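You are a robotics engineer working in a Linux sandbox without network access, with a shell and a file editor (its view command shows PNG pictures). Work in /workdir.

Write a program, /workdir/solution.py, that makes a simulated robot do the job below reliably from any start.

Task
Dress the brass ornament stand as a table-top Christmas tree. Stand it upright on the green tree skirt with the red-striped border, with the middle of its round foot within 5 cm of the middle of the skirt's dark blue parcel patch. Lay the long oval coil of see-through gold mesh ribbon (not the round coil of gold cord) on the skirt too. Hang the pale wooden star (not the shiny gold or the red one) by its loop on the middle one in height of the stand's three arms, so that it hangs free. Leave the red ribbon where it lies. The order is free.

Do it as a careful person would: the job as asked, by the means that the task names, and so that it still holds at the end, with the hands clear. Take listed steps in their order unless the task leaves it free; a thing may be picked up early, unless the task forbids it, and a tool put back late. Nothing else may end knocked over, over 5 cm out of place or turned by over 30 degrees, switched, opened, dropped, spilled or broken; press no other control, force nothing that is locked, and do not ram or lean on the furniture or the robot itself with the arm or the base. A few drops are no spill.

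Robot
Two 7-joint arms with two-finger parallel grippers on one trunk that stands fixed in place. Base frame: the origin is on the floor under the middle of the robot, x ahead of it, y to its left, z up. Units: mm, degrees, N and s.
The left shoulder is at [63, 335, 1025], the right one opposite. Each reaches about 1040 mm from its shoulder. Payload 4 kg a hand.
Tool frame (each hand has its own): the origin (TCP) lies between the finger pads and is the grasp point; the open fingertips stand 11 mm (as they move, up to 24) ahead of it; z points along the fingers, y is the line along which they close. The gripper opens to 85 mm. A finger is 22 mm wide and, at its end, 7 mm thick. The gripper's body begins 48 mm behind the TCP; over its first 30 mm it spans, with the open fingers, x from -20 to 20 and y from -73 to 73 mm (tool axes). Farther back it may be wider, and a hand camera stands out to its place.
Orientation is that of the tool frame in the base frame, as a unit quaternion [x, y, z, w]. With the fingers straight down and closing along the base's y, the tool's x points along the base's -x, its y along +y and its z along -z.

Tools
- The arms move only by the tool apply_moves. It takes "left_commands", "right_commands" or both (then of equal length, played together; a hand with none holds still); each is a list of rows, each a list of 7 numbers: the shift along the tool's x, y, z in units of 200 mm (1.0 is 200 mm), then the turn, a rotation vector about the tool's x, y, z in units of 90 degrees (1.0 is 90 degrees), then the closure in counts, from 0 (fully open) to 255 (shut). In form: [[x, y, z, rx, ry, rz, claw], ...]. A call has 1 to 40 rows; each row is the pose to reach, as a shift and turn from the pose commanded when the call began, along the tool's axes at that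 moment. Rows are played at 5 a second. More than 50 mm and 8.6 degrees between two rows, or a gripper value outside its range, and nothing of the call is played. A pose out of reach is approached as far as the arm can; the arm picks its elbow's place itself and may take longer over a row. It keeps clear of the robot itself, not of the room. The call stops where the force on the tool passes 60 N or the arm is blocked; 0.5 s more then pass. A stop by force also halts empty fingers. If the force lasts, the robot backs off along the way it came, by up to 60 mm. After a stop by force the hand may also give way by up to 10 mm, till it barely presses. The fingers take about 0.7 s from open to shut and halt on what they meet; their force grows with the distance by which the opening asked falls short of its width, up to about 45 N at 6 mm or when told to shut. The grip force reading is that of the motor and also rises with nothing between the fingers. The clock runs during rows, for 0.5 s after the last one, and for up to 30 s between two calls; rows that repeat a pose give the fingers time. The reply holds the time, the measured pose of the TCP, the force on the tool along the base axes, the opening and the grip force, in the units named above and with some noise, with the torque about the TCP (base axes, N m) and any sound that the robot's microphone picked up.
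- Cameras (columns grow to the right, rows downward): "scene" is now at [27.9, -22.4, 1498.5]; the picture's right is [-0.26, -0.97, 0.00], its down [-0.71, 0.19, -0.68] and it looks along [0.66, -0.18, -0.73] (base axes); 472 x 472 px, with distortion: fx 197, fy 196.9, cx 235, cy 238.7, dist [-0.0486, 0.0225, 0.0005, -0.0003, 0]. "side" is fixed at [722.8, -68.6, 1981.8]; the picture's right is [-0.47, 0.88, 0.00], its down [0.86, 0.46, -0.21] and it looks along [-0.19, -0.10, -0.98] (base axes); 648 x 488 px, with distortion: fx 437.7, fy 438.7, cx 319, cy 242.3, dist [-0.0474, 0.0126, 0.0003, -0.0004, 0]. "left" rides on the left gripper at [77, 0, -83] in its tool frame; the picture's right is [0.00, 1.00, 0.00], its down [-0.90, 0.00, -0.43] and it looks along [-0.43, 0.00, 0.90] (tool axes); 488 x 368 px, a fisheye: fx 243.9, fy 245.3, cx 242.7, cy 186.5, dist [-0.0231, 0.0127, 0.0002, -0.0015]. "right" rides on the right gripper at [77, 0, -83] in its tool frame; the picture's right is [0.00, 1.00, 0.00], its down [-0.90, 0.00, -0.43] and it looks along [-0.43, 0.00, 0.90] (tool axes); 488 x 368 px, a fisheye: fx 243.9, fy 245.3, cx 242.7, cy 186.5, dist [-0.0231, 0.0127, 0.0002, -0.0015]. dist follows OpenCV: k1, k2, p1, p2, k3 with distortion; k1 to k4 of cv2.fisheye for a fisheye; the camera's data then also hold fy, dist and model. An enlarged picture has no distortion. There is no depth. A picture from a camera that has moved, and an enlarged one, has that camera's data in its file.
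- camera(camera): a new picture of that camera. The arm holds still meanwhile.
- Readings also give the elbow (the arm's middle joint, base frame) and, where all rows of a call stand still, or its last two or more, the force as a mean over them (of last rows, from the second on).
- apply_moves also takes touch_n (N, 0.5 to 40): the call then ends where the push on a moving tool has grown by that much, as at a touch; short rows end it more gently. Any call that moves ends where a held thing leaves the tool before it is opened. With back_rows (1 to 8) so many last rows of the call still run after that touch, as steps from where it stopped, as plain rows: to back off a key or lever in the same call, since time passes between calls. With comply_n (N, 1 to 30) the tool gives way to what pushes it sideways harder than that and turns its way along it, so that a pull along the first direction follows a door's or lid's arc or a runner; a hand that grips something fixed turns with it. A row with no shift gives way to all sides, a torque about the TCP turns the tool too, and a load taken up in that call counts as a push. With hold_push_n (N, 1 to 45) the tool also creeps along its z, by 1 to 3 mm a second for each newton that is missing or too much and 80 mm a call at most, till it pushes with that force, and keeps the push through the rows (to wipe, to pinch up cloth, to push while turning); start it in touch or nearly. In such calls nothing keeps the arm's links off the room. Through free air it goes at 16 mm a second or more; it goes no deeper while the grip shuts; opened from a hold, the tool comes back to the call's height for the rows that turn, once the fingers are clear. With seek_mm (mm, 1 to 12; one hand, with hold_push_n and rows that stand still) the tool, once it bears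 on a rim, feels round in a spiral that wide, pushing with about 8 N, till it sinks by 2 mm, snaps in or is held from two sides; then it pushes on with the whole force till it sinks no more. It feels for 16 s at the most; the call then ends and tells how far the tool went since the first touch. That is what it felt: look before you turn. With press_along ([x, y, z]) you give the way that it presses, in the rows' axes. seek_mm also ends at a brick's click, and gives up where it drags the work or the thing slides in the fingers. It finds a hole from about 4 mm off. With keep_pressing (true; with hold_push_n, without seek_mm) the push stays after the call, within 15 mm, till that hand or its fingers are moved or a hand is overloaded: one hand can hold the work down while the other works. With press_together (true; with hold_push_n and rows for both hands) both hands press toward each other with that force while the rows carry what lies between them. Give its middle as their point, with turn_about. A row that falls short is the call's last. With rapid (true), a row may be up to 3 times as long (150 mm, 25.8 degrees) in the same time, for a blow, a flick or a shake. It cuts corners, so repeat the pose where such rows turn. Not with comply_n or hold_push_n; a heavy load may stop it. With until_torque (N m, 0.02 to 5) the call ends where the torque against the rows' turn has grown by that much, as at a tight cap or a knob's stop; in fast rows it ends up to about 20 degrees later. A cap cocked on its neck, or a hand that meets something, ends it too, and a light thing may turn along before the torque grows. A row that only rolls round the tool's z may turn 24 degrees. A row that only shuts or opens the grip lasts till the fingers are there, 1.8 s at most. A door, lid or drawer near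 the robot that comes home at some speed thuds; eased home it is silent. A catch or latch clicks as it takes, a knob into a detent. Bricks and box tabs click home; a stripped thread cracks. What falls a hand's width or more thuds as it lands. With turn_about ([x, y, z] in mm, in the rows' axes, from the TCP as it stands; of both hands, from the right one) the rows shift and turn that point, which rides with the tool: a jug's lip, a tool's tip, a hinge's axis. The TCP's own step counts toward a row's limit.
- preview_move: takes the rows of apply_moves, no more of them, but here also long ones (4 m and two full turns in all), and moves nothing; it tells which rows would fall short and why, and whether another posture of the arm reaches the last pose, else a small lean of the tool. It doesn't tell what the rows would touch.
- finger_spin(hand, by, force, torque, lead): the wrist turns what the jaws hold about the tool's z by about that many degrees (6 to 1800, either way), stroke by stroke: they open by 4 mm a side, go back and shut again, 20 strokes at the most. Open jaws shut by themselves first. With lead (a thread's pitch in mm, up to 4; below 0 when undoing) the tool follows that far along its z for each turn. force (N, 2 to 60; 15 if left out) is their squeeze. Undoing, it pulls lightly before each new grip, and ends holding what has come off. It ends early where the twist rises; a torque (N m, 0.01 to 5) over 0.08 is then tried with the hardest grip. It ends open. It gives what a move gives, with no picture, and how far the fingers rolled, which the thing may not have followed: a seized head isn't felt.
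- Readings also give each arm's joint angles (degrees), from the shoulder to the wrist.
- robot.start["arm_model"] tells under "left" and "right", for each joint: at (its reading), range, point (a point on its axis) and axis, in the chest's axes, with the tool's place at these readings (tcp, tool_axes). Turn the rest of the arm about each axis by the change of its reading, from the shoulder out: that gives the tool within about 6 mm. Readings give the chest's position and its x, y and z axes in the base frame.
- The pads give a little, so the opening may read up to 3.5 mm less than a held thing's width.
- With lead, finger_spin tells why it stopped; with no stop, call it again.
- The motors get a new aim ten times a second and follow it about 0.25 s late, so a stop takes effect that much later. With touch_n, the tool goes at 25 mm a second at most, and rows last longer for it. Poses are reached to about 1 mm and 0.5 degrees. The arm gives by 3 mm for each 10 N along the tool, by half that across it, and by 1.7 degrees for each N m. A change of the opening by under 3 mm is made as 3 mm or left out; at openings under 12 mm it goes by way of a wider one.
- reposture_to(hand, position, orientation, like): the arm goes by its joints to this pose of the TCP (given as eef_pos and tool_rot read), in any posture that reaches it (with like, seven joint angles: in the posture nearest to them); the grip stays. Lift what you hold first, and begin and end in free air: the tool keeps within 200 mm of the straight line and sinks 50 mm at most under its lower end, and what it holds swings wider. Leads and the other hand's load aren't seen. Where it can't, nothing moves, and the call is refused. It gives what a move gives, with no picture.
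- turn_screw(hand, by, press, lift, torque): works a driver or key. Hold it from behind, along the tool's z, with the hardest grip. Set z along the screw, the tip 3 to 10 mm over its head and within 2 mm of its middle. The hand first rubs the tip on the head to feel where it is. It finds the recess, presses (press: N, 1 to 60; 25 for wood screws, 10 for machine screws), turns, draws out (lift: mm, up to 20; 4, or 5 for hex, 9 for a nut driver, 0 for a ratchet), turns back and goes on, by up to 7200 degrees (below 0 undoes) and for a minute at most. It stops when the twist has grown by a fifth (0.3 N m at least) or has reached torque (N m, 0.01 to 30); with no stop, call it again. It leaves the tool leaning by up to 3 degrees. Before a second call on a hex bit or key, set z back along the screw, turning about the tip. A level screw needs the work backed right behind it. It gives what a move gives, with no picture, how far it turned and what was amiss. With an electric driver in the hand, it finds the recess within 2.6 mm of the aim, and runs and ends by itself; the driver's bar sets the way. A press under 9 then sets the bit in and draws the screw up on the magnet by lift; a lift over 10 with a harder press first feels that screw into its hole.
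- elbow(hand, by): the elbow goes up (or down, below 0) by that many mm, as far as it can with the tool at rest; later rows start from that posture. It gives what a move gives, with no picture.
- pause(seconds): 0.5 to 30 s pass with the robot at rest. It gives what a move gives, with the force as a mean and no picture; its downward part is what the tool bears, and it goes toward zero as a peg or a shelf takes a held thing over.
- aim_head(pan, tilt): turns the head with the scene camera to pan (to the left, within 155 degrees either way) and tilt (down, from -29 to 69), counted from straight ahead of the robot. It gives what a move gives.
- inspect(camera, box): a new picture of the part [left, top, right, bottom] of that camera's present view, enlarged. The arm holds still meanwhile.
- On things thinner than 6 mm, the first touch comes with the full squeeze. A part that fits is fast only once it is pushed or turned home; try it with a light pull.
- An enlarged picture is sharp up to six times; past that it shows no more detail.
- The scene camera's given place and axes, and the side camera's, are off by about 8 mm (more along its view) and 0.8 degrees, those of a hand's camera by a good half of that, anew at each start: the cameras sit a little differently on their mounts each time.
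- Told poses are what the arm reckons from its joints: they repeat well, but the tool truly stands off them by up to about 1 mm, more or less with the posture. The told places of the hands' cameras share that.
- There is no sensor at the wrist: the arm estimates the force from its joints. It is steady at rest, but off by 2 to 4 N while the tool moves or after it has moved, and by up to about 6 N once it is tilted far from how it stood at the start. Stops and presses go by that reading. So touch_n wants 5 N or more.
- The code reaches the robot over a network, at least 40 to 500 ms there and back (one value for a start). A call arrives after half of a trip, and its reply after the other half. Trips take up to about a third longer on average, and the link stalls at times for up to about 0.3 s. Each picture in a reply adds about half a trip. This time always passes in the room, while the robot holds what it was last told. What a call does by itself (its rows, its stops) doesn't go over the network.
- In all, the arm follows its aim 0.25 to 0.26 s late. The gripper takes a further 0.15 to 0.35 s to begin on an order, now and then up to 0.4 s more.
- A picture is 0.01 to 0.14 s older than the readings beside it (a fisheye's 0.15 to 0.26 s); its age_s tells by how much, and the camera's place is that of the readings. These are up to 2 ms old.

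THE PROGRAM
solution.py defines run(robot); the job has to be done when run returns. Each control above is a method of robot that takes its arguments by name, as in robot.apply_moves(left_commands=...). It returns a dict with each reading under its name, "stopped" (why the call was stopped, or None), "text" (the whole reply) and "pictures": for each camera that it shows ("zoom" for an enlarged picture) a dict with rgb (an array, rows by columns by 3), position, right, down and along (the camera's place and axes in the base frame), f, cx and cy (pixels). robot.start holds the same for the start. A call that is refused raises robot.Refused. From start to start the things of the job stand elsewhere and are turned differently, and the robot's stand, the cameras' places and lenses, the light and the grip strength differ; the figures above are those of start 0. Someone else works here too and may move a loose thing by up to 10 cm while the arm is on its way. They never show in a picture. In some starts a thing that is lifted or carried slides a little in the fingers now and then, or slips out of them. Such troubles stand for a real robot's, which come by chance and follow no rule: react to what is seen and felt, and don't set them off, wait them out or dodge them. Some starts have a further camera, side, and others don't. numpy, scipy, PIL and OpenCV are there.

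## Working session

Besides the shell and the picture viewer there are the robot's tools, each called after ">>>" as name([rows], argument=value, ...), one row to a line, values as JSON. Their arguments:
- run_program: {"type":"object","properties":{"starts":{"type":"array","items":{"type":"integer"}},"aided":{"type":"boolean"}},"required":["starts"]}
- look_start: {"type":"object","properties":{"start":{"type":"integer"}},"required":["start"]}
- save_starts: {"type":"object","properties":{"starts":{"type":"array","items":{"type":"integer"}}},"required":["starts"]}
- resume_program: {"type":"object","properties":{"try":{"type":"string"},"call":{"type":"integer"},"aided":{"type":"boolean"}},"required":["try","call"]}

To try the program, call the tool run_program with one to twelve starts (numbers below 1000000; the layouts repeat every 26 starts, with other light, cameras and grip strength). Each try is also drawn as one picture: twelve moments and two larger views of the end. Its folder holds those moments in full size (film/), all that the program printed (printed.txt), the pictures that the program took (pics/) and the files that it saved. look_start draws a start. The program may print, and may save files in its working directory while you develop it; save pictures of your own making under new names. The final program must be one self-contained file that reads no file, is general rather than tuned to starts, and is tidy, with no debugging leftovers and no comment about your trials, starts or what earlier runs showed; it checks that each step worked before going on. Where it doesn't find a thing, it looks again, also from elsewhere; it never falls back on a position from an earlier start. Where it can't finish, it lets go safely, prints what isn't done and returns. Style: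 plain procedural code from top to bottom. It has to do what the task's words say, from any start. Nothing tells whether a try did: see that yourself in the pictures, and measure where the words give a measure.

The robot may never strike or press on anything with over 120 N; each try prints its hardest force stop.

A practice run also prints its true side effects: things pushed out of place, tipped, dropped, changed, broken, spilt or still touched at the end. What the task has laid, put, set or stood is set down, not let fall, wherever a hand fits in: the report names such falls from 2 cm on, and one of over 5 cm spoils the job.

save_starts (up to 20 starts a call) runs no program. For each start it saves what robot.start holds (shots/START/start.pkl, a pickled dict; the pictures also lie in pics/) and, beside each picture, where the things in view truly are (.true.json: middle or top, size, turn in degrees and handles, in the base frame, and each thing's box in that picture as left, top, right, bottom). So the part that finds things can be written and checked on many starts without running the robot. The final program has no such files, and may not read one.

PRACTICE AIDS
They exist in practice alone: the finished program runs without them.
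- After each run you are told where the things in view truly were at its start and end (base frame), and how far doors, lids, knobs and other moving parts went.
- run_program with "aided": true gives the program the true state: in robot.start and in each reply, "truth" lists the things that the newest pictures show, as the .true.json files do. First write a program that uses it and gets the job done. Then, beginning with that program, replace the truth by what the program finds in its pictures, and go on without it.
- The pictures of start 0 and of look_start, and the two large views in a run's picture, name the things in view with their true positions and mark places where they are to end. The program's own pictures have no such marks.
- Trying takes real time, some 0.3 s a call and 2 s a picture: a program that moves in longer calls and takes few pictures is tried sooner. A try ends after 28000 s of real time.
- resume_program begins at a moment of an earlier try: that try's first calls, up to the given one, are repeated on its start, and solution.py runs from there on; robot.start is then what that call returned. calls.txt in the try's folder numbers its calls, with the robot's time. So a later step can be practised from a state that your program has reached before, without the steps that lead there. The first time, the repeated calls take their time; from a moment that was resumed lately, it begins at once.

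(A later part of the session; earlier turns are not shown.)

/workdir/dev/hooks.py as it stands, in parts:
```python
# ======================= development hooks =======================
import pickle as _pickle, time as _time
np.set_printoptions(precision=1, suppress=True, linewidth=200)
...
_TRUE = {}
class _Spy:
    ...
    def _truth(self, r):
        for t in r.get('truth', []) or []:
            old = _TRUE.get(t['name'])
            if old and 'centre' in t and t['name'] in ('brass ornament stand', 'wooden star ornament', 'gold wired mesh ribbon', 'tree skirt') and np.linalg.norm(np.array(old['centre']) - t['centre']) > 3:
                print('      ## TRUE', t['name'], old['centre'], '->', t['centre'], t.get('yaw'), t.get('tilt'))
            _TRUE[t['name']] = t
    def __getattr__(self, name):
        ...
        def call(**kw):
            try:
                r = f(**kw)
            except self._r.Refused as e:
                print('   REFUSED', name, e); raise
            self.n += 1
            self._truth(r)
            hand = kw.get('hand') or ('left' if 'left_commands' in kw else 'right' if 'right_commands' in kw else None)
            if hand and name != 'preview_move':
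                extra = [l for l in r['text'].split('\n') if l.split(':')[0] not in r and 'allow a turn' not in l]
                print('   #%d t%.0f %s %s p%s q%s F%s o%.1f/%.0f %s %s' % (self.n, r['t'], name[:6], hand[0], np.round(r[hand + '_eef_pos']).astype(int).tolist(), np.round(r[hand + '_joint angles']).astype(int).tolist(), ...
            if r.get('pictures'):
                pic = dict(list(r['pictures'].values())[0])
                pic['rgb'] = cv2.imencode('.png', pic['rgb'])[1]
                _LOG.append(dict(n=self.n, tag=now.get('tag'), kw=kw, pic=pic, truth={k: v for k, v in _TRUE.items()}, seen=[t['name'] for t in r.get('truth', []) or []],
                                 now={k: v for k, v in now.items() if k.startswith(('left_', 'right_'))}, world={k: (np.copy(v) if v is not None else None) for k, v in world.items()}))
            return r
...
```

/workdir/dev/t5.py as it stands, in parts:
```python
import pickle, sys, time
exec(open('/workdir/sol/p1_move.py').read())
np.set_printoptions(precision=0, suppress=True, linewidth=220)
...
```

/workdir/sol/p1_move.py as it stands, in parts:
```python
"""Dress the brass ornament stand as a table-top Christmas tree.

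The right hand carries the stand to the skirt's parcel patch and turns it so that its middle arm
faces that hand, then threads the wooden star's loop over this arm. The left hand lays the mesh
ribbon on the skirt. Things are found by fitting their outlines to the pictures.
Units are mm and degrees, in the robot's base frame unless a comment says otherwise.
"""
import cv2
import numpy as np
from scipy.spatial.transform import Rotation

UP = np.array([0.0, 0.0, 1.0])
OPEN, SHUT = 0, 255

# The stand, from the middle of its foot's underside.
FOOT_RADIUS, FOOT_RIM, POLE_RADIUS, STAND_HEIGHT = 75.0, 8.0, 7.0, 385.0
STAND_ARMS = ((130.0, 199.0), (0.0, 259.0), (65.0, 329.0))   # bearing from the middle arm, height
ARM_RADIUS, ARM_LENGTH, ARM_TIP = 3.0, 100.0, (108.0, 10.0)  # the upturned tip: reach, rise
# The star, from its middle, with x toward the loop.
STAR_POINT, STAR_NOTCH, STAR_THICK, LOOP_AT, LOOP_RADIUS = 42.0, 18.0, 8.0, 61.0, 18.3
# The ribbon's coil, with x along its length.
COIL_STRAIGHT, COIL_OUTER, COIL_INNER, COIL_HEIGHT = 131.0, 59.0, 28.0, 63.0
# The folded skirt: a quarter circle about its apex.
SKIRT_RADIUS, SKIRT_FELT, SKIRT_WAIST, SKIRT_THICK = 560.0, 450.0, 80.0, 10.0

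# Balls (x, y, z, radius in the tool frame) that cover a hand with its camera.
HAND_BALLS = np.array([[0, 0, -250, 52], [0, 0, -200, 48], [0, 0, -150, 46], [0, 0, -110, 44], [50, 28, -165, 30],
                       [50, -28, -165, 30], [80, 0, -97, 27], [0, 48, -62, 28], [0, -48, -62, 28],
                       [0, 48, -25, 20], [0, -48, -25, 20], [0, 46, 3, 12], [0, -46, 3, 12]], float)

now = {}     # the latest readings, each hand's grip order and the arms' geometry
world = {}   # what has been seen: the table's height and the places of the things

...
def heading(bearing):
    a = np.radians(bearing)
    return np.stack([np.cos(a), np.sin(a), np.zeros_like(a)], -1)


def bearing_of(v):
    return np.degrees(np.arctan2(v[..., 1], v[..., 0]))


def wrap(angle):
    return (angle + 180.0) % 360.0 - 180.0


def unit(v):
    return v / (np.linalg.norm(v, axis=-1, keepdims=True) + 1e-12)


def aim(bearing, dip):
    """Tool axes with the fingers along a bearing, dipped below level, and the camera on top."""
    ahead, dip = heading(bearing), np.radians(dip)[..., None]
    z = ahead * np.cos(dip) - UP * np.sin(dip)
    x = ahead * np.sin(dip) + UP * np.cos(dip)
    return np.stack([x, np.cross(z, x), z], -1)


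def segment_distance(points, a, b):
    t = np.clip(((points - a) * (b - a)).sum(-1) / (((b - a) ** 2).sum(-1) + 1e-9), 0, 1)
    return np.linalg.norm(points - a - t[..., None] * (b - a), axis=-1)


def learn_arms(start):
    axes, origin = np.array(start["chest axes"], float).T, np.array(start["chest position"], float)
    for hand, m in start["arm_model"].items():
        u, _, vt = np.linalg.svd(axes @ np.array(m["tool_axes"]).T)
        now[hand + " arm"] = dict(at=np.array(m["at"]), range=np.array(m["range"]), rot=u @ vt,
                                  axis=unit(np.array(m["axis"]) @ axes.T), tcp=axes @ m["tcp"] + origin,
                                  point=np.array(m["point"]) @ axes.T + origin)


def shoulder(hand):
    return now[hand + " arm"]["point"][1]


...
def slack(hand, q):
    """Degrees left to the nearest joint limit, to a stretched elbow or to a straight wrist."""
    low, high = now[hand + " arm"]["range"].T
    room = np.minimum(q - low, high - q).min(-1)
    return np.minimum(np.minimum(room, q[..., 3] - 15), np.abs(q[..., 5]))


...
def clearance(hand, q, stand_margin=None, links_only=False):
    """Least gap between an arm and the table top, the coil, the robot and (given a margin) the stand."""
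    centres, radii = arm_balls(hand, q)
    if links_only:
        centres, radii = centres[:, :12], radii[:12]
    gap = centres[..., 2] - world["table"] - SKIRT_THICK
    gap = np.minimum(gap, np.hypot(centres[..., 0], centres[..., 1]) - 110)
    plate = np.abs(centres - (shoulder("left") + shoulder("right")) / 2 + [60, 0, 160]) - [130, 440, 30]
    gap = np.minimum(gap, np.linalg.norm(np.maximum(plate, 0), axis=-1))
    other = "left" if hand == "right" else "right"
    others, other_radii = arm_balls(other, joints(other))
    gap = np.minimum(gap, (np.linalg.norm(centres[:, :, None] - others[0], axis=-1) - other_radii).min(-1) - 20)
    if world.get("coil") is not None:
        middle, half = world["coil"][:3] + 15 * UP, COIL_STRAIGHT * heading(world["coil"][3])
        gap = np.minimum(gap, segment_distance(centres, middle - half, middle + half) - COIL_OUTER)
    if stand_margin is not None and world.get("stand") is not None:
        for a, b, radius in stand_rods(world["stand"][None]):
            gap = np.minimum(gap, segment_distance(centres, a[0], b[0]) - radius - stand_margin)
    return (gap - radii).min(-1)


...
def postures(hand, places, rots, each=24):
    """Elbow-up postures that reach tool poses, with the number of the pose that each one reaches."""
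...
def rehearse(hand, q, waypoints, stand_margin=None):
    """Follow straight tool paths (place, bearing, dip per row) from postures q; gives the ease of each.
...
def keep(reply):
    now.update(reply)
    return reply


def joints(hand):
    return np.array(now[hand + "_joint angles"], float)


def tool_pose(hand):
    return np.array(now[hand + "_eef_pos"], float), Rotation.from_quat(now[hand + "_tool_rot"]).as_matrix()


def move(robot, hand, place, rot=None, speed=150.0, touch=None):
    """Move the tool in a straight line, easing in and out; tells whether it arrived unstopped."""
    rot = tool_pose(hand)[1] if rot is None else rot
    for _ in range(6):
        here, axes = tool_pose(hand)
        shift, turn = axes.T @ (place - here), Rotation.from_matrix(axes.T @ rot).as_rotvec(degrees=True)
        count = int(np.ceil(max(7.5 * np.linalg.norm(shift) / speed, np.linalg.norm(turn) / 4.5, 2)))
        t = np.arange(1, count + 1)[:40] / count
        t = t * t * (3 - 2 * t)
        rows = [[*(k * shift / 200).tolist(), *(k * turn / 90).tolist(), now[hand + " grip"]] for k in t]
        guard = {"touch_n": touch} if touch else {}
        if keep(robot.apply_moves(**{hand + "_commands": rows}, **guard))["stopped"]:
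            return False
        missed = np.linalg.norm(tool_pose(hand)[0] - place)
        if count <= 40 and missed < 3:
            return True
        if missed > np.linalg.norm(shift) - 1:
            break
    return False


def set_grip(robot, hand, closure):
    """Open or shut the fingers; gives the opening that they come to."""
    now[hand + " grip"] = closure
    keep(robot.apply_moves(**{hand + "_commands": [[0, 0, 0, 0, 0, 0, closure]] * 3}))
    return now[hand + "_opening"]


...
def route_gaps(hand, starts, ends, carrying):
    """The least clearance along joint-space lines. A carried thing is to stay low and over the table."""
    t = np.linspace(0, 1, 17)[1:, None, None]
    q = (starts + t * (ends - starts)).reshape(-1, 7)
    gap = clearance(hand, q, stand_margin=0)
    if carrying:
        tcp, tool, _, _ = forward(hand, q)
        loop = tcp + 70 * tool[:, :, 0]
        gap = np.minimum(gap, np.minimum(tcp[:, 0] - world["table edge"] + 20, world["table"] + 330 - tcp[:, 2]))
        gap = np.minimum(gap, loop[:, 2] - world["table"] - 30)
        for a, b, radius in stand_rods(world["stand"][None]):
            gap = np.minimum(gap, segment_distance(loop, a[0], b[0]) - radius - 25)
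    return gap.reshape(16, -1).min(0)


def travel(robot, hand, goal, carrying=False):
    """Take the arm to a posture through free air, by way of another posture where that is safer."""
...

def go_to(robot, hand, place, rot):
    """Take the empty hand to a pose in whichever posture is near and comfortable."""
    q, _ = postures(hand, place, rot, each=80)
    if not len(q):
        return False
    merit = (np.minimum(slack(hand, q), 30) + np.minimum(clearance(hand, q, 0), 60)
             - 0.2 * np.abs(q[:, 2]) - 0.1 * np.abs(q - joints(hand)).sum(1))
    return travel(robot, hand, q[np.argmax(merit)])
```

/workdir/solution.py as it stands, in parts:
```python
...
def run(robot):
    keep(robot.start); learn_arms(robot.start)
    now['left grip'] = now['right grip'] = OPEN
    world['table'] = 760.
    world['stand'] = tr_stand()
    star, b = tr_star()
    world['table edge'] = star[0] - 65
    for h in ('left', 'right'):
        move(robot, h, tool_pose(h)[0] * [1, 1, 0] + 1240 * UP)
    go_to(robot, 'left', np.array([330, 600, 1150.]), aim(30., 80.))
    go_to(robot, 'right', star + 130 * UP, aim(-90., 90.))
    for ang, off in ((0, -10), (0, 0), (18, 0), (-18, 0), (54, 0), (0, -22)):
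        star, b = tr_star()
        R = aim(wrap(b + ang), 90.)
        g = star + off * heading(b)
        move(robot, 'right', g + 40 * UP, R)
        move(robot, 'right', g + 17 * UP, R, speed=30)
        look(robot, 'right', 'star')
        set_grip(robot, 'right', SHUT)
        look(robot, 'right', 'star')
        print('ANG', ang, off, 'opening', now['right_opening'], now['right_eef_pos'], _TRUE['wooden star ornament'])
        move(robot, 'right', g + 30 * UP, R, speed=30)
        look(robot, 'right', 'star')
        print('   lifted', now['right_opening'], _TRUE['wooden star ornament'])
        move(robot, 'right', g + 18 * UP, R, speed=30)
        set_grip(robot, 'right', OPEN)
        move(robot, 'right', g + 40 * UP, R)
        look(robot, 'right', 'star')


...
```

```bash
cd /workdir && python3 - <<'E'
s = open('sol/p1_move.py').read()
head_end = s.index('now = {}')
head = '''"""Dress the brass ornament stand as a table-top Christmas tree.

The left hand lays the mesh ribbon on the skirt, beside the parcel patch. The right hand carries
the stand onto the patch, turning it so that its middle arm can be reached, and then threads the
wooden star's loop over this arm. Things are found by fitting their outlines to the pictures.
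Units are mm and degrees, in the robot's base frame unless a comment says otherwise.
"""
import cv2
import numpy as np
from scipy.spatial.transform import Rotation, Slerp

UP = np.array([0.0, 0.0, 1.0])
OPEN, SHUT = 0, 255
TRIES = 5

# The stand, from the middle of its foot's underside.
FOOT_RADIUS, FOOT_RIM, POLE_RADIUS, STAND_HEIGHT = 75.0, 8.0, 7.0, 385.0
STAND_ARMS = ((130.0, 199.0), (0.0, 259.0), (65.0, 329.0))   # bearing from the middle arm, height
ARM_RADIUS, ARM_LENGTH, ARM_TIP = 3.0, 100.0, (108.0, 10.0)  # the upturned tip: reach, rise
# The star, from its middle, with x toward the loop.
STAR_POINT, STAR_NOTCH, STAR_THICK, LOOP_AT, LOOP_RADIUS = 42.0, 18.0, 8.0, 61.0, 18.3
# The ribbon's coil: half the length of its straight part, the radii of its ends, its height.
COIL_STRAIGHT, COIL_OUTER, COIL_INNER, COIL_HEIGHT = 150.0, 59.0, 30.0, 63.0
SKIRT_THICK = 10.0

# A hand, in its tool frame: the camera's place, the open fingertips' lead, and balls that cover it.
CAMERA_AT, FINGERTIP = np.array([77.0, 0.0, -83.0]), 10.5
HAND_BALLS = np.array([[0, 0, -250, 52], [0, 0, -200, 48], [0, 0, -150, 46], [0, 0, -110, 44], [50, 28, -165, 30],
                       [50, -28, -165, 30], [80, 0, -97, 27], [0, 48, -62, 28], [0, -48, -62, 28],
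                       [0, 48, -25, 20], [0, -48, -25, 20], [0, 46, 3, 12], [0, -46, 3, 12]], float)

'''
s = head + s[head_end:]
s = s.replace('''    gap = centres[..., 2] - world["table"] - SKIRT_THICK
''', '''    gap = np.maximum(centres[..., 2] - world["table"] - SKIRT_THICK, shoulder(hand)[0] + 150 - centres[..., 0])
''')
a, b = s.index('def move(robot'), s.index('def set_grip')
s = s[:a] + '''def glide(robot, hand, poses, speed=150.0, touch=None):
    """Take the tool along straight lines through poses, easing in and out; tells whether it got through."""
    places, rots = (np.array(part) for part in zip(tool_pose(hand), *poses))
    rots = Rotation.from_matrix(rots)
    lengths, turns = np.linalg.norm(np.diff(places, axis=0), axis=1), (rots[:-1].inv() * rots[1:]).magnitude()
    marks = np.cumsum(np.r_[0, np.maximum(7.5 * lengths / speed, np.degrees(turns) / 4.5) + 1e-3])
    t = np.linspace(0, 1, int(max(np.ceil(marks[-1]), 2)) + 1)[1:]
    t = np.minimum(t * t * (3 - 2 * t), 1) * marks[-1]
    path, attitudes = np.stack([np.interp(t, marks, c) for c in places.T], 1), Slerp(marks, rots)(t)
    for first in range(0, len(t), 40):
        here, axes = tool_pose(hand)
        shifts = (path[first:first + 40] - here) @ axes / 200
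        spins = (Rotation.from_matrix(axes.T) * attitudes[first:first + 40]).as_rotvec(degrees=True) / 90
        rows = [[*shift, *spin, now[hand + " grip"]] for shift, spin in zip(shifts.tolist(), spins.tolist())]
        if keep(robot.apply_moves(**{hand + "_commands": rows}, **({"touch_n": touch} if touch else {})))["stopped"]:
            return False
        if np.linalg.norm(tool_pose(hand)[0] - path[:first + 40][-1]) > 6:
            return False
    return True


def move(robot, hand, place, rot=None, speed=150.0, touch=None):
    return glide(robot, hand, [(place, tool_pose(hand)[1] if rot is None else rot)], speed, touch)


def shift_by(robot, hand, shift, speed=150.0, touch=None):
    return move(robot, hand, tool_pose(hand)[0] + shift, speed=speed, touch=touch)


''' + s[b:]
s = s.replace('''np.minimum(tcp[:, 0] - world["table edge"] + 20, world["table"] + 330 - tcp[:, 2])''', '''np.minimum(tcp[:, 0] - world["star"][0] + 70, world["table"] + 330 - tcp[:, 2])''')
a = s.index('def go_to(')
s = s[:a] + '''def go_to(robot, hand, places, rots):
    """Take the empty hand to whichever of some poses it reaches in a near and comfortable posture."""
    q, _ = postures(hand, places, rots, each=80 if np.ndim(places) == 1 else 14)
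    if not len(q):
        return False
    merit = (np.minimum(slack(hand, q), 30) + np.minimum(clearance(hand, q, 0), 100) * 0.6
             - 0.2 * np.abs(q[:, 2]) - 0.1 * np.abs(q - joints(hand)).sum(1))
    return travel(robot, hand, q[np.argmax(merit)])
'''
open('sol/p1_move.py', 'w').write(s)
E
cat > sol/p3_job.py <<'E'


# ---------------------------------------------------------------- looking round

def snap(robot, camera, around=None, radius=0.0):
    """A picture, and with it an enlarged one of the ball around a point if that gains detail."""
    pictures = [keep(robot.camera(camera=camera))["pictures"][camera]]
    if around is not None:
        whole = pictures[0]
        height, width = whole["rgb"].shape[:2]
        half = whole["f"] * np.arctan2(radius, np.linalg.norm(around - whole["position"]))
        middle = project(whole, around)
        box = np.clip(np.r_[middle - half, middle + half], 0, [width - 1, height - 1] * 2).astype(int)
        if half < 150 and min(box[2:] - box[:2]) > 1.2 * half:
            pictures.append(keep(robot.inspect(camera=camera, box=box.tolist()))["pictures"]["zoom"])
    for picture in pictures:
        picture["hand"] = tool_pose(camera) + (now[camera + "_opening"],) if camera != "scene" else None
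    return pictures


def viewpoints(target, bearings, dips, distance):
    """Tool poses from which the hand's camera sees a point from a distance, clear of the fingers."""
    bearings, dips = (a.ravel().astype(float) for a in np.meshgrid(bearings, dips))
    rots = aim(bearings, dips)
    return target - distance * aim(bearings, dips + 14)[:, :, 2] - rots @ CAMERA_AT, rots


def park(robot, hand):
    side = np.sign(shoulder(hand)[1])
    return go_to(robot, hand, shoulder(hand) + [250, 250 * side, 180], aim(25.0 * side, 70.0))


def survey_from(robot, hand, across):
    """A picture of the table from high up, so far to the left of the hand's shoulder."""
    places, rots = shoulder(hand) + [[330, across, 215]] * np.ones((3, 1)), aim(np.zeros(3), np.array([50.0, 55, 60]))
    go_to(robot, hand, places, rots)
    return snap(robot, hand)


def survey(robot):
    """Raise the hands and find the table's height, the skirt and, where they show, the other things."""
    world["table"] = shoulder("left")[2] + 130
    for hand in ("right", "left"):
        shift_by(robot, hand, max(shoulder(hand)[2] + 200 - tool_pose(hand)[0][2], 1) * UP)
    pictures = []
    for spread in (0, 70, -70):
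        for hand, across in (("right", -80), ("left", 30), ("left", -170), ("right", 120)):
            pictures += survey_from(robot, hand, across + spread)
        height = find_table(pictures)
        if height is not None:
            hidden, world["table"] = world["table"], height
            if find_skirt(pictures):
                world.update(stand=find_stand(pictures), coil=find_coil(pictures), star=find_star(pictures))
                return True
            world["table"] = hidden
    return False


def glance(robot, hand, name, enlarge=True):
    """Look for a thing near its last place from where the hand is; gives how far off that place it is."""
    finder, middle, radius = {"stand": (find_stand, 170, 270), "coil": (find_coil, 30, 260), "star": (find_star, 0, 130)}[name]
    last = world[name]
    found = finder(snap(robot, hand, last[:3] + middle * UP if enlarge else None, radius), last)
    if found is None:
        return np.inf
    world[name] = found
    return np.linalg.norm(found[:2] - last[:2]) + abs(wrap(found[3] - last[3]))


def locate(robot, hand, name):
    """Look at a thing from near by; if it is not there, look from other sides and then over the whole table."""
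    finder, middle, distance, dips = {"stand": (find_stand, 170, 480, (30, 40, 50)), "coil": (find_coil, 30, 380, (50, 60)),
                                      "star": (find_star, 0, 260, (60, 75, 90))}[name]
    for across in (0, 150, -150):
        if world[name] is not None:
            target, tried = world[name][:3] + middle * UP, []
            for _ in range(3):
                bearings = bearing_of(target - shoulder(hand)) + np.arange(-90, 91, 15)
                bearings = [b for b in bearings if all(abs(wrap(b - t)) > 35 for t in tried)]
                go_to(robot, hand, *viewpoints(target, bearings, dips, distance))
                tried.append(bearing_of(-tool_pose(hand)[1][:, 1]) - 90)
                off = glance(robot, hand, name)
                if off < 40 or off < np.inf and glance(robot, hand, name) < 40:
                    return True
        found = finder(survey_from(robot, hand, across))
        world[name] = world[name] if found is None else found
    return False


# ---------------------------------------------------------------- the ribbon

def coil_axis(coil):
    half = COIL_STRAIGHT * heading(coil[3])
    return coil[:3] - half, coil[:3] + half


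def coil_gap(coil, places):
    """The room between the coil and the stand's foot, were the foot at these places."""
    return segment_distance((places - coil[:3]) * [1, 1, 0] + coil[:3], *coil_axis(coil)) - COIL_OUTER - FOOT_RADIUS


def coil_margin(coil):
    """How far the coil stays inside the skirt's outline."""
    return min(cv2.pointPolygonTest(world["skirt"], end[:2].tolist(), True) for end in coil_axis(coil)) - COIL_OUTER


def ribbon_is_laid():
    return coil_margin(world["coil"]) > -20 and coil_gap(world["coil"], world["patch"]) > -15


def pinch_point(coil):
    """A point on the coil's left wall that takes in all its turns."""
    return coil[:3] + 50 * heading(coil[3]) + 43 * heading(coil[3] + 90) + 38 * UP


def ribbon_route(coil, bed):
    """The tool's places and bearings. The lifted coil droops, so it is drawn upright as it comes down."""
    take, leave, left = pinch_point(coil), pinch_point(bed), heading(bed[3] + 90)
    return [(take + 90 * UP, coil[3]), (take, coil[3]), (take + 140 * UP, coil[3]),
            (leave + 135 * UP - 60 * left, bed[3]), (leave + 80 * UP - 50 * left, bed[3]), (leave, bed[3]),
            (leave + 120 * UP, bed[3])]


def plan_ribbon():
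    """Choose a bed for the coil on the skirt, beside the patch, with the tool's dip and the arm's posture."""
    coil, plans = world["coil"], []
    for bearing in np.arange(-70.0, -14, 5):
        beside = world["patch"] + (FOOT_RADIUS + COIL_OUTER + 16) * heading(bearing - 90)
        beds = [np.r_[beside + t * heading(bearing), bearing] for t in range(-150, 200, 10)]
        bed = max(beds, key=coil_margin)
        for dip in (50.0, 60.0):
            route = ribbon_route(coil, bed)
            q, _ = postures("left", route[0][0], aim(coil[3], dip))
            if len(q):
                ones = np.ones(len(q))
                ease = rehearse("left", q, [(p * ones[:, None], b * ones, dip * ones) for p, b in route], 0)
                merit = np.minimum(ease, 25) - 0.03 * np.abs(q - joints("left")).sum(1) - 0.05 * np.abs(q[:, 2])
                plans.append((merit.max() + 0.7 * min(coil_margin(bed), 22) + 0.1 * dip, ease[merit.argmax()], bed, dip, q[merit.argmax()]))
    plans = [plan for plan in plans if plan[1] > 2]
    return max(plans, key=lambda plan: plan[0])[2:] if plans else None


def carry_ribbon(robot):
    """Pinch the coil's wall and lay the coil on its bed; the hand ends open and above the table."""
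    plan = plan_ribbon()
    if plan is None or not travel(robot, "left", plan[2]):
        return False
    bed, dip, _ = plan
    if glance(robot, "left", "coil", enlarge=False) > 30:
        return False
    above, take, lift, over, low, leave, away = [(p, aim(b, dip)) for p, b in ribbon_route(world["coil"], bed)]
    held = glide(robot, "left", [above, take], speed=60) and set_grip(robot, "left", SHUT) > 1
    held = held and glide(robot, "left", [lift], speed=60) and now["left_opening"] > 1
    snap(robot, "left")
    held = held and glide(robot, "left", [over], speed=110) and now["left_opening"] > 1
    snap(robot, "left")
    held = held and glide(robot, "left", [low, leave], speed=55)
    place, rot = tool_pose("left")
    if not held and now["left_opening"] > 1:
        move(robot, "left", np.r_[place[:2], leave[0][2]], speed=40, touch=8)
    bearing = bearing_of(-rot[:, 1]) - 90
    world["coil"] = np.r_[place - pinch_point(np.r_[0, 0, 0, bearing]), bearing]
    world["coil"][2] = bed[2]
    set_grip(robot, "left", 80)
    move(robot, "left", np.r_[place[:2], away[0][2]], speed=80)
    set_grip(robot, "left", OPEN)
    return held


def lay_ribbon(robot):
    for attempt in range(TRIES + 1):
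        if not locate(robot, "left", "coil"):
            return False
        if ribbon_is_laid() or attempt == TRIES:
            return ribbon_is_laid()
        carry_ribbon(robot)


# ---------------------------------------------------------------- the stand

POLE_GRIP, POLE_DIP = 85.0, 22.0
HANG_DIP, HANG_REACH, HANG_START = 5.0, 70.0, 150.0
HELD_LOOP = np.array([79.0, 0.0, 13.0])   # where the held star's loop is meant to be, in the tool frame


def hang_pose(stand, reach, loop=HELD_LOOP):
    """The tool pose that puts the held loop round the middle arm's line, so far from the pole."""
    rot = aim(stand[..., 3] + 180, HANG_DIP + 0 * stand[..., 3])
    centre = stand[..., :3] + (STAND_ARMS[1][1] + ARM_TIP[1] / 2) * UP + reach * heading(stand[..., 3])
    return centre - rot @ loop, rot


def hang_postures(stands):
    """Postures from which the star can be hung on these stands: which stand, and with what ease."""
    q, index = postures("right", *hang_pose(stands, HANG_START))
    bearing, dip = stands[index, 3] + 180, np.full(len(q), HANG_DIP)
    route = [(hang_pose(stands[index], reach)[0], bearing, dip) for reach in (HANG_START, HANG_REACH, HANG_START + 50)]
    return q, index, np.minimum(rehearse("right", q, route), slack("right", q))


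def stand_spot():
    """Where the foot is to go: the patch's middle, or a little off it where the coil is in the way."""
    spots = world["patch"] + np.vstack([r * heading(np.arange(0.0, 360, 15)) for r in range(0, 31, 3)])
    gaps = coil_gap(world["coil"], spots) if world["coil"] is not None else 99
    return spots[np.argmax(np.minimum(gaps, 22) - 0.5 * np.linalg.norm(spots - world["patch"], axis=1))]


def stand_is_placed():
    return np.linalg.norm(world["stand"][:2] - world["patch"][:2]) < 38


def arm_is_in_reach():
    return hang_postures(world["stand"][None])[2].max(initial=0) > 12


def stand_route(foot, spot, takes, leaves):
    """The tool's places and bearings, for rows of bearings. The foot stays low except over the coil."""
    line = foot + np.linspace(0, 1, 21)[:, None] * (spot - foot)
    gaps = coil_gap(world["coil"], line) if world["coil"] is not None else np.full(21, 99)
    height = SKIRT_THICK + COIL_HEIGHT + 25 if gaps[1:-1].min() < min(10, gaps[0], gaps[-1]) - 2 else 30
    share = np.clip(np.argmax(gaps < 25) - 1, 0, 20) / 20
    grip, raised = POLE_GRIP * UP + 0 * heading(takes), np.r_[0, 0, world["table"] + height]
    return [(foot + grip - 150 * heading(takes), takes), (foot + grip, takes), (foot + grip + 25 * UP, takes),
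            ((foot + share * (spot - foot)) * [1, 1, 0] + raised + grip, takes + share * (leaves - takes)),
            (spot * [1, 1, 0] + raised + grip, leaves), (spot + grip + 20 * UP, leaves), (spot + grip, leaves),
            (spot + grip - 150 * heading(leaves), leaves)]


def plan_stand(spot):
    """Choose the bearings along which the hand takes and leaves the stand, and the arm's first posture."""
    stand, turns = world["stand"], np.arange(0.0, 360, 10)
    _, index, ease = hang_postures(np.c_[np.tile(spot, (36, 1)), turns])
    hang_ease = np.array([min(ease[index == k].max(initial=0), 35) for k in range(36)])
    worth = np.max(hang_ease - 0.4 * np.abs(wrap(turns[:, None] - turns)), axis=1)
    worth = (worth + hang_ease + np.minimum(np.roll(hang_ease, 1), np.roll(hang_ease, -1))) / 3
    takes = bearing_of(stand[:3] - shoulder("right")) + np.arange(-70.0, 71, 10)
    takes = takes[np.abs(wrap(takes + 180 - stand[3] - STAND_ARMS[0][0])) > 55]
    q, index = postures("right", stand_route(stand[:3], spot, takes, takes)[0][0], aim(takes, POLE_DIP + 0 * takes), each=10)
    leaves = bearing_of(spot - shoulder("right")) + np.arange(-60.0, 61, 10)
    free = clearance("right", q, 0) > 8
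    q, takes, leaves = np.repeat(q[free], 13, axis=0), np.repeat(takes[index[free]], 13), np.tile(leaves, free.sum())
    if not len(q):
        return None
    ease = rehearse("right", q, [(p, b, POLE_DIP + 0 * b) for p, b in stand_route(stand[:3], spot, takes, leaves)])
    merit = (np.minimum(ease, 22) + np.interp(stand[3] + leaves - takes, turns, worth, period=360)
             - 0.02 * np.abs(leaves - takes) - 0.02 * np.abs(q - joints("right")).sum(1) - 100 * (ease < 6))
    best = np.argmax(merit)
    return (takes[best], leaves[best], q[best]) if ease[best] >= 6 else None


def holds_pole():
    return 6 < now["right_opening"] < 20


def carry_stand(robot):
    """Take the stand by its pole and stand it on the patch; the hand ends open and drawn back."""
    spot = stand_spot()
    plan = plan_stand(spot)
    if plan is None or not travel(robot, "right", plan[2]):
        return False
    take, leave, _ = plan
    rot = aim(take, POLE_DIP)
    ready = glance(robot, "right", "stand", enlarge=False) < 30
    ready = ready and move(robot, "right", world["stand"][:3] + POLE_GRIP * UP - 70 * heading(take), rot, speed=80)
    ready = ready and glance(robot, "right", "stand", enlarge=False) < 15
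    foot = world["stand"][:3]
    _, grip, lift, rise, over, low, down, _ = [(p, aim(b, POLE_DIP)) for p, b in stand_route(foot, spot, take, leave)]
    held = ready and move(robot, "right", *grip, speed=35, touch=8) and set_grip(robot, "right", SHUT) and holds_pole()
    if held:
        held = glide(robot, "right", [lift], speed=40) and holds_pole()
        snap(robot, "right")
        held = held and glide(robot, "right", [rise, over], speed=120) and holds_pole()
        snap(robot, "right")
        held = held and glide(robot, "right", [low], speed=60) and holds_pole()
        snap(robot, "right")
        if holds_pole():
            move(robot, "right", np.r_[tool_pose("right")[0][:2], down[0][2] - 25], speed=15, touch=7)
        place, rot = tool_pose("right")
        world["stand"] = np.r_[place[:2], spot[2], world["stand"][3] + bearing_of(rot[:, 2]) - take]
    set_grip(robot, "right", OPEN)
    back = unit(tool_pose("right")[1][:, 2] * [1, 1, 0])
    shift_by(robot, "right", -max(150 - (world["stand"][:3] - tool_pose("right")[0]) @ back, 1) * back, speed=90)
    return held


def place_stand(robot):
    for attempt in range(TRIES + 1):
        if not locate(robot, "right", "stand"):
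            return False
        if stand_is_placed() and arm_is_in_reach() or attempt == TRIES:
            return stand_is_placed()
        carry_stand(robot)


# ---------------------------------------------------------------- the star

def holds_star():
    return 50 < now["right_opening"] < 82


def pick_star(robot):
    """Take the lying star from above by its two lower flanks, with its loop under the camera."""
    def pose(height):
        star = world["star"]
        return star[:3] - (HELD_LOOP[0] - LOOP_AT) * heading(star[3]) + height * UP, aim(star[3], 90.0)

    if not (locate(robot, "right", "star") and go_to(robot, "right", *pose(130))):
        return False
    for height, allowed in ((55, 40), (35, 12)):
        if glance(robot, "right", "star") > allowed or not move(robot, "right", *pose(height), speed=80):
            shift_by(robot, "right", (pose(130)[0][2] - tool_pose("right")[0][2] + 1) * UP)
            return False
    move(robot, "right", *pose(-5), speed=12, touch=6)
    shift_by(robot, "right", 7 * UP, speed=30)
    set_grip(robot, "right", SHUT)
    if holds_star() and move(robot, "right", *pose(110), speed=70) and holds_star():
        return True
    set_grip(robot, "right", OPEN)
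    move(robot, "right", *pose(130))
    return False


def thread_star(robot):
    """Bring the held star's loop over the middle arm's tip and along the arm, lower it and let go."""
    q, _, ease = hang_postures(world["stand"][None])
    merit = np.minimum(ease, 30) - 0.2 * np.abs(q[:, 2]) - 0.05 * np.abs(q - joints("right")).sum(1)
    if not len(q) or not travel(robot, "right", q[np.argmax(merit)], carrying=True):
        return False
    for reach in (135, 120):
        pictures = snap(robot, "right", tool_pose("right")[0] + tool_pose("right")[1] @ (HELD_LOOP + [-15, 0, 0]), 60)
        loop = find_held_loop(pictures) if holds_star() else None
        if loop is None or not move(robot, "right", *hang_pose(world["stand"], reach, loop), speed=40):
            return False
    snap(robot, "right")
    if not move(robot, "right", *hang_pose(world["stand"], HANG_REACH, loop), speed=30, touch=6):
        return False
    snap(robot, "right")
    shift_by(robot, "right", -(LOOP_RADIUS - ARM_RADIUS + ARM_TIP[1] / 2 - 3) * UP, speed=20)
    snap(robot, "right")
    set_grip(robot, "right", OPEN)
    return shift_by(robot, "right", (HANG_START + 30 - HANG_REACH) * heading(world["stand"][3]), speed=60)


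def hang_star(robot):
    for _ in range(TRIES):
        if pick_star(robot) and thread_star(robot):
            for k in range(3):
                snap(robot, "right")
                robot.pause(seconds=1.3)
            return True
        set_grip(robot, "right", OPEN)
    return False


# ---------------------------------------------------------------- the job

def run(robot):
    keep(robot.start)
    learn_arms(robot.start)
    now["left grip"] = now["right grip"] = OPEN
    if not survey(robot):
        print("Nothing is done: the skirt was not found.")
        return
    park(robot, "right")
    print("ribbon", lay_ribbon(robot))
    park(robot, "left")
    print("stand", place_stand(robot))
    print("star", hang_star(robot))
    locate(robot, "right", "stand")
    park(robot, "right")
E
cat > dev/stub_see.py <<'E'

def project(c, P):
    P = np.asarray(P, float) - c['position']
    x, y, z = P @ c['right'], P @ c['down'], P @ c['along']
    k = c.get('dist')
    if c.get('model') == 'fisheye':
        r = np.hypot(x, y) + 1e-12; t = np.arctan2(r, z); t2 = t * t
        s = t * (1 + t2 * (k[0] + t2 * (k[1] + t2 * (k[2] + t2 * k[3])))) / r
        u, v = x * s, y * s
    else:
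        u, v = x / z, y / z
    return np.stack([c['cx'] + c['f'] * u, c['cy'] + c.get('fy', c['f']) * v], -1)
def find_table(pictures): return 760.
def find_skirt(pictures):
    c = np.array(_TRUE['tree skirt']['centre'], float)
    apex = c + [249, 245, 0]
    pts = np.vstack([apex + 560 * heading(np.arange(180., 271, 5)), apex + 80 * heading(np.array([270., 180]))])
    world['skirt'] = pts[:, :2].astype(np.float32); world['patch'] = np.r_[c[:2] + [-34, 84], 770]
    return True
def find_stand(pictures, near=None):
    st = _TRUE['brass ornament stand']
    return np.array([*(np.array(st['centre']) + 17.5 * heading(st['yaw']))[:2], st['foot_top_z'][0], st['yaw'] + 115])
def find_star(pictures, near=None):
    t = _TRUE['wooden star ornament']; b = wrap(t['yaw'] + 90)
    return np.r_[np.array(t['centre']) * [1, 1, 0] + 760 * UP - 23 * heading(b), b]
def find_coil(pictures, near=None):
    t = _TRUE['gold wired mesh ribbon']; c = np.array(t['corners'])[:, :2]
    d = c - c.mean(0); v = np.linalg.svd(d)[2][0]; v = v * np.sign(v[0])
    return np.r_[t['centre'][:2], 760, bearing_of(v)]
def find_held_loop(pictures):
    t = _TRUE['wooden star ornament']; p, R = tool_pose('right')
    print('      held star centre in tool', R.T @ (t['centre'] - p), t['yaw'], t['tilt'])
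    return HELD_LOOP
E
python3 - <<'E'
s=open('/workdir/dev/hooks.py').read()
s=s.replace("tag=now.get('tag')","tag=[f.name for f in _tb.extract_stack()[3:-1] if f.name not in ('run','_run_code','_run_module_code','run_path','<module>')]").replace("import pickle as _pickle,","import traceback as _tb, pickle as _pickle,")
s=s.replace("print('      ## TRUE', t['name'],","print('      ## TRUE', self.n, t['name'],")
open('/workdir/dev/hooks.py','w').write(s)
E
cat sol/p1_move.py dev/stub_see.py sol/p3_job.py dev/hooks.py > solution.py; python3 -c "import ast;ast.parse(open('solution.py').read())"
```

```text
(no output)
```

>>> run_program(starts=[0], aided=true)

```text
start 0: the program crashed; ended at 151 s after 65 calls; force stops 0; side effects: none; picture: runs/010_start0/film.png
truly, at the start (base frame, mm): brass ornament stand middle [489.0, -442.0, 952.0], turned -144.0 degrees; tree skirt middle [726.0, 65.0, 766.0], its own corners [[579.0, -86.0, 771.0], [580.0, -86.0, 776.0], [579.0, -86.0, 762.0], [579.0, -86.0, 767.0]], 26% lying open; gold wired mesh ribbon middle [708.0, 381.0, 792.0], its own corners [[570.0, 375.0, 760.0], [570.0, 375.0, 823.0], [731.0, 442.0, 823.0], [731.0, 442.0, 760.0]], 14% lying open; wooden star ornament middle [430.0, -103.0, 764.0], turned 180.0 degrees; middle arm of the stand top [536.0, -486.0, 1022.0], turned 61.0 degrees
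truly, at the end (base frame, mm): brass ornament stand middle [700.0, 168.0, 962.0], turned -110.0 degrees; tree skirt middle [726.0, 65.0, 766.0], its own corners [[579.0, -86.0, 771.0], [580.0, -86.0, 776.0], [579.0, -86.0, 762.0], [579.0, -86.0, 767.0]], 26% lying open; gold wired mesh ribbon middle [721.0, -58.0, 805.0], its own corners [[614.0, 28.0, 772.0], [613.0, 27.0, 834.0], [774.0, -26.0, 833.0], [770.0, -32.0, 771.0]], 16% lying open; wooden star ornament middle [430.0, -103.0, 764.0], turned 180.0 degrees; middle arm of the stand top [763.0, 158.0, 1032.0], turned 95.0 degrees
truly, parts that move: right back drawer slides from 0 (shut) to 320 (open) mm: 0 at the start, 0 to 0 on the way, 0 at the end; middle back drawer slides from 0 (shut) to 320 (open) mm: 0 at the start, 0 to 0 on the way, 0 at the end

   #59 t137 apply_ r p[694, 152, 855] q[1, 80, -47, 54, -32, 41, 105] F[3.6, -0.3, -6.1] o11.5/45 stopped in row 15 (right hand): the force on the tool changed by as much as was asked; the commanded pose now lies on the row's line, as far along as the tool got 
   #60 t140 apply_ r p[694, 152, 854] q[1, 80, -47, 54, -32, 41, 104] F[4.2, -0.4, -1.3] o85.1/0  
   #61 t144 apply_ r p[687, 3, 854] q[-16, 78, -48, 65, -29, 47, 110] F[3.5, 0.2, -0.5] o85.1/0  
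   #62 t147 repost r p[636, -77, 1363] q[-27, 50, -59, 54, -56, 73, 83] F[4.0, -1.9, -2.0] o85.1/0  
   #63 t150 repost r p[653, -157, 1165] q[-25, 42, -36, 59, -37, 78, 88] F[3.4, 0.0, -0.6] o85.1/0  
cpu 8 s
Traceback (most recent call last):
  File "solution.py", line 737, in run
    _run(_Spy(robot))
    ~~~~^^^^^^^^^^^^^
  File "solution.py", line 692, in run
    print("stand", place_stand(robot))
                   ~~~~~~~~~~~^^^^^^^
  File "solution.py", line 615, in place_stand
    if stand_is_placed() and arm_is_in_reach() or attempt == TRIES:
                             ~~~~~~~~~~~~~~~^^
  File "solution.py", line 538, in arm_is_in_reach
    return hang_postures(world["stand"][None])[2].max(initial=0) > 12
           ~~~~~~~~~~~~~^^^^^^^^^^^^^^^^^^^^^^
  File "solution.py", line 523, in hang_postures
    return q, index, np.minimum(rehearse("right", q, route), slack("right", q))
                                ~~~~~~~~^^^^^^^^^^^^^^^^^^^
  File "solution.py", line 174, in rehearse
    count = int(max(1, np.max(np.linalg.norm(p1 - p0, axis=-1)) / 45, np.max(np.abs(b1 - b0)) / 9))
                       ~~~~~~^^^^^^^^^^^^^^^^^^^^^^^^^^^^^^^^^^
ValueError: zero-size array to reduction operation maximum which has no identity
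```

```bash
cd /workdir && cut -c1-190 runs/010_start0/printed.txt | head -70
```

```text
   #1 t1 apply_ r p[320, -198, 1226] q[64, -3, 35, 76, 2, 107, 151] F[1.7, 0.1, 0.2] o85.1/0  
   #2 t2 apply_ l p[368, 76, 1224] q[32, 14, -12, 57, 3, 109, 138] F[1.8, -1.9, -0.8] o85.1/0  
   #3 t6 repost r p[364, -337, 1367] q[43, -18, 27, 65, 10, 99, 113] F[2.4, 0.6, -1.7] o85.1/0  
   #4 t9 repost r p[386, -366, 1308] q[24, -17, 22, 78, 4, 87, 64] F[0.5, 0.4, -1.1] o85.1/0  
   #5 t13 repost r p[395, -412, 1240] q[2, -16, 17, 91, -3, 76, 15] F[0.1, 1.5, 0.5] o85.1/0  
   #7 t17 repost l p[376, 174, 1272] q[23, -4, -3, 71, -1, 95, 92] F[0.2, -0.9, -1.2] o85.1/0  
   #8 t20 repost l p[352, 263, 1307] q[3, -23, -4, 85, -5, 81, 46] F[-0.2, -0.2, -0.9] o85.1/0  
   #9 t23 repost l p[393, 365, 1240] q[-13, -17, -1, 92, -6, 75, 12] F[-0.3, -0.2, -1.6] o85.1/0  
   #11 t26 repost l p[394, 286, 1274] q[12, -19, -4, 90, 10, 75, -23] F[-0.3, -0.3, -2.7] o85.1/0  
   #12 t29 repost l p[393, 164, 1241] q[42, -11, -4, 91, 24, 76, -46] F[-0.4, 1.2, -1.7] o85.1/0  
   #14 t32 repost r p[395, -324, 1282] q[4, -19, -1, 89, 5, 75, -12] F[-0.4, -1.0, 0.3] o85.1/0  
   #15 t34 repost r p[394, -212, 1240] q[15, -12, -12, 89, 11, 77, -28] F[1.2, 0.6, -0.9] o85.1/0  
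   #17 t37 repost r p[373, -490, 1267] q[-9, -11, 6, 82, 14, 85, -22] F[2.1, 1.1, 0.0] o85.1/0  
   #18 t40 repost r p[315, -583, 1205] q[-52, -6, 1, 87, -9, 82, 27] F[1.5, 0.5, 0.6] o85.1/0  
   #19 t43 repost l p[492, 269, 1220] q[31, -5, 5, 92, 28, 66, -54] F[0.1, -0.4, -1.5] o85.1/0  
   #20 t45 repost l p[600, 309, 1044] q[12, 18, -3, 92, 30, 52, -64] F[1.4, -0.3, -0.6] o85.1/0  
   #23 t50 repost l p[758, 425, 888] q[-35, 54, -51, 79, 60, 40, -32] F[0.5, -0.2, -0.9] o85.1/0  
   #25 t54 apply_ l p[757, 424, 798] q[-32, 60, -42, 83, 68, 30, -41] F[-0.1, -1.1, -0.1] o85.1/0  
   #26 t57 apply_ l p[757, 424, 798] q[-32, 60, -42, 83, 68, 30, -41] F[0.0, -1.0, -0.1] o2.8/45  
      ## TRUE 27 gold wired mesh ribbon [708.0, 380.0, 792.0] -> [711.0, 383.0, 900.0] None None
   #27 t61 apply_ l p[757, 425, 939] q[-36, 52, -55, 76, 56, 46, -28] F[0.2, -0.4, -2.2] o2.8/45  
      ## TRUE 29 gold wired mesh ribbon [711.0, 383.0, 900.0] -> [693.0, -104.0, 905.0] None None
   #29 t70 apply_ l p[753, -98, 944] q[16, 65, -57, 41, 58, 61, -17] F[0.2, 0.2, -1.0] o2.8/44  
      ## TRUE 31 gold wired mesh ribbon [693.0, -104.0, 905.0] -> [721.0, -58.0, 805.0] None None
   #31 t75 apply_ l p[786, -47, 808] q[10, 73, -53, 49, 61, 46, -18] F[0.1, -0.1, 0.3] o2.8/45  
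   #32 t77 apply_ l p[786, -47, 808] q[9, 74, -55, 49, 63, 47, -18] F[0.7, 0.0, -0.1] o58.0/0  
   #33 t80 apply_ l p[786, -48, 928] q[11, 67, -59, 41, 57, 60, -11] F[0.5, -0.6, -1.3] o58.0/0  
   #34 t82 apply_ l p[786, -47, 928] q[11, 67, -59, 41, 57, 60, -11] F[0.5, -0.6, -1.3] o85.1/0  
   #35 t86 repost l p[592, -85, 1448] q[12, 17, -49, 56, 44, 46, -19] F[-1.8, 1.3, 1.0] o85.1/0  
   #36 t88 repost l p[609, 12, 1055] q[11, 28, -30, 80, 22, 46, -15] F[-1.0, 1.8, 1.5] o85.1/0  
ribbon True
   #39 t92 repost l p[555, 420, 1132] q[-23, 11, -17, 83, 6, 64, 7] F[0.2, -0.8, -2.9] o85.1/0  
   #40 t94 repost l p[312, 584, 1205] q[-53, -7, 1, 87, -10, 82, 28] F[0.5, -1.1, -2.2] o85.1/0  
   #41 t97 repost r p[312, -472, 1254] q[-30, -19, 19, 92, -22, 87, 42] F[1.0, 1.2, -0.6] o85.1/0  
   #42 t98 repost r p[258, -447, 1249] q[-30, -33, 19, 102, -18, 81, 45] F[1.4, 0.3, -1.8] o85.1/0  
   #45 t103 repost r p[365, -560, 1005] q[-63, 18, -11, 98, -19, 74, 88] F[1.3, 0.2, 0.3] o85.1/0  
   #46 t107 repost r p[386, -573, 845] q[-97, 69, -43, 94, -19, 66, 130] F[4.3, -0.6, -1.6] o85.1/0  
   #48 t110 apply_ r p[433, -509, 845] q[-92, 69, -46, 102, -22, 53, 130] F[3.1, -1.0, -1.8] o85.1/0  
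   #50 t114 apply_ r p[475, -452, 845] q[-87, 71, -50, 108, -26, 42, 131] F[2.8, -0.8, -0.9] o85.1/0  
   #51 t117 apply_ r p[475, -452, 845] q[-87, 71, -50, 108, -26, 42, 131] F[2.9, -1.1, -0.8] o11.5/45  
      ## TRUE 52 brass ornament stand [489.0, -442.0, 952.0] -> [489.0, -443.0, 977.0] -144.0 0
   #52 t119 apply_ r p[475, -453, 870] q[-88, 67, -51, 108, -27, 43, 129] F[3.2, -0.6, -11.8] o11.5/45  
      ## TRUE 54 brass ornament stand [489.0, -443.0, 977.0] -> [699.0, 168.0, 1051.0] -110.0 0
   #54 t129 apply_ r p[692, 152, 943] q[1, 72, -47, 55, -31, 44, 96] F[3.3, -0.4, -10.2] o11.5/45  
   #55 t130 apply_ r p[693, 151, 943] q[1, 72, -48, 55, -31, 44, 97] F[3.4, 0.0, -10.8] o11.5/45  
      ## TRUE 57 brass ornament stand [699.0, 167.0, 1050.0] -> [699.0, 169.0, 983.0] -110.0 0
   #57 t133 apply_ r p[693, 152, 875] q[1, 78, -47, 55, -32, 42, 103] F[3.6, -0.6, -9.9] o11.5/45  
      ## TRUE 59 brass ornament stand [699.0, 169.0, 983.0] -> [700.0, 169.0, 963.0] -110.0 0
   #59 t137 apply_ r p[694, 152, 855] q[1, 80, -47, 54, -32, 41, 105] F[3.6, -0.3, -6.1] o11.5/45 stopped in row 15 (right hand): the force on the tool changed by as much as was asked; the c
   #60 t140 apply_ r p[694, 152, 854] q[1, 80, -47, 54, -32, 41, 104] F[4.2, -0.4, -1.3] o85.1/0  
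   #61 t144 apply_ r p[687, 3, 854] q[-16, 78, -48, 65, -29, 47, 110] F[3.5, 0.2, -0.5] o85.1/0  
   #62 t147 repost r p[636, -77, 1363] q[-27, 50, -59, 54, -56, 73, 83] F[4.0, -1.9, -2.0] o85.1/0  
   #63 t150 repost r p[653, -157, 1165] q[-25, 42, -36, 59, -37, 78, 88] F[3.4, 0.0, -0.6] o85.1/0  
cpu 8 s
Traceback (most recent call last):
  File "solution.py", line 737, in run
    _run(_Spy(robot))
    ~~~~^^^^^^^^^^^^^
  File "solution.py", line 692, in run
    print("stand", place_stand(robot))
                   ~~~~~~~~~~~^^^^^^^
  File "solution.py", line 615, in place_stand
    if stand_is_placed() and arm_is_in_reach() or attempt == TRIES:
                             ~~~~~~~~~~~~~~~^^
  File "solution.py", line 538, in arm_is_in_reach
    return hang_postures(world["stand"][None])[2].max(initial=0) > 12
```

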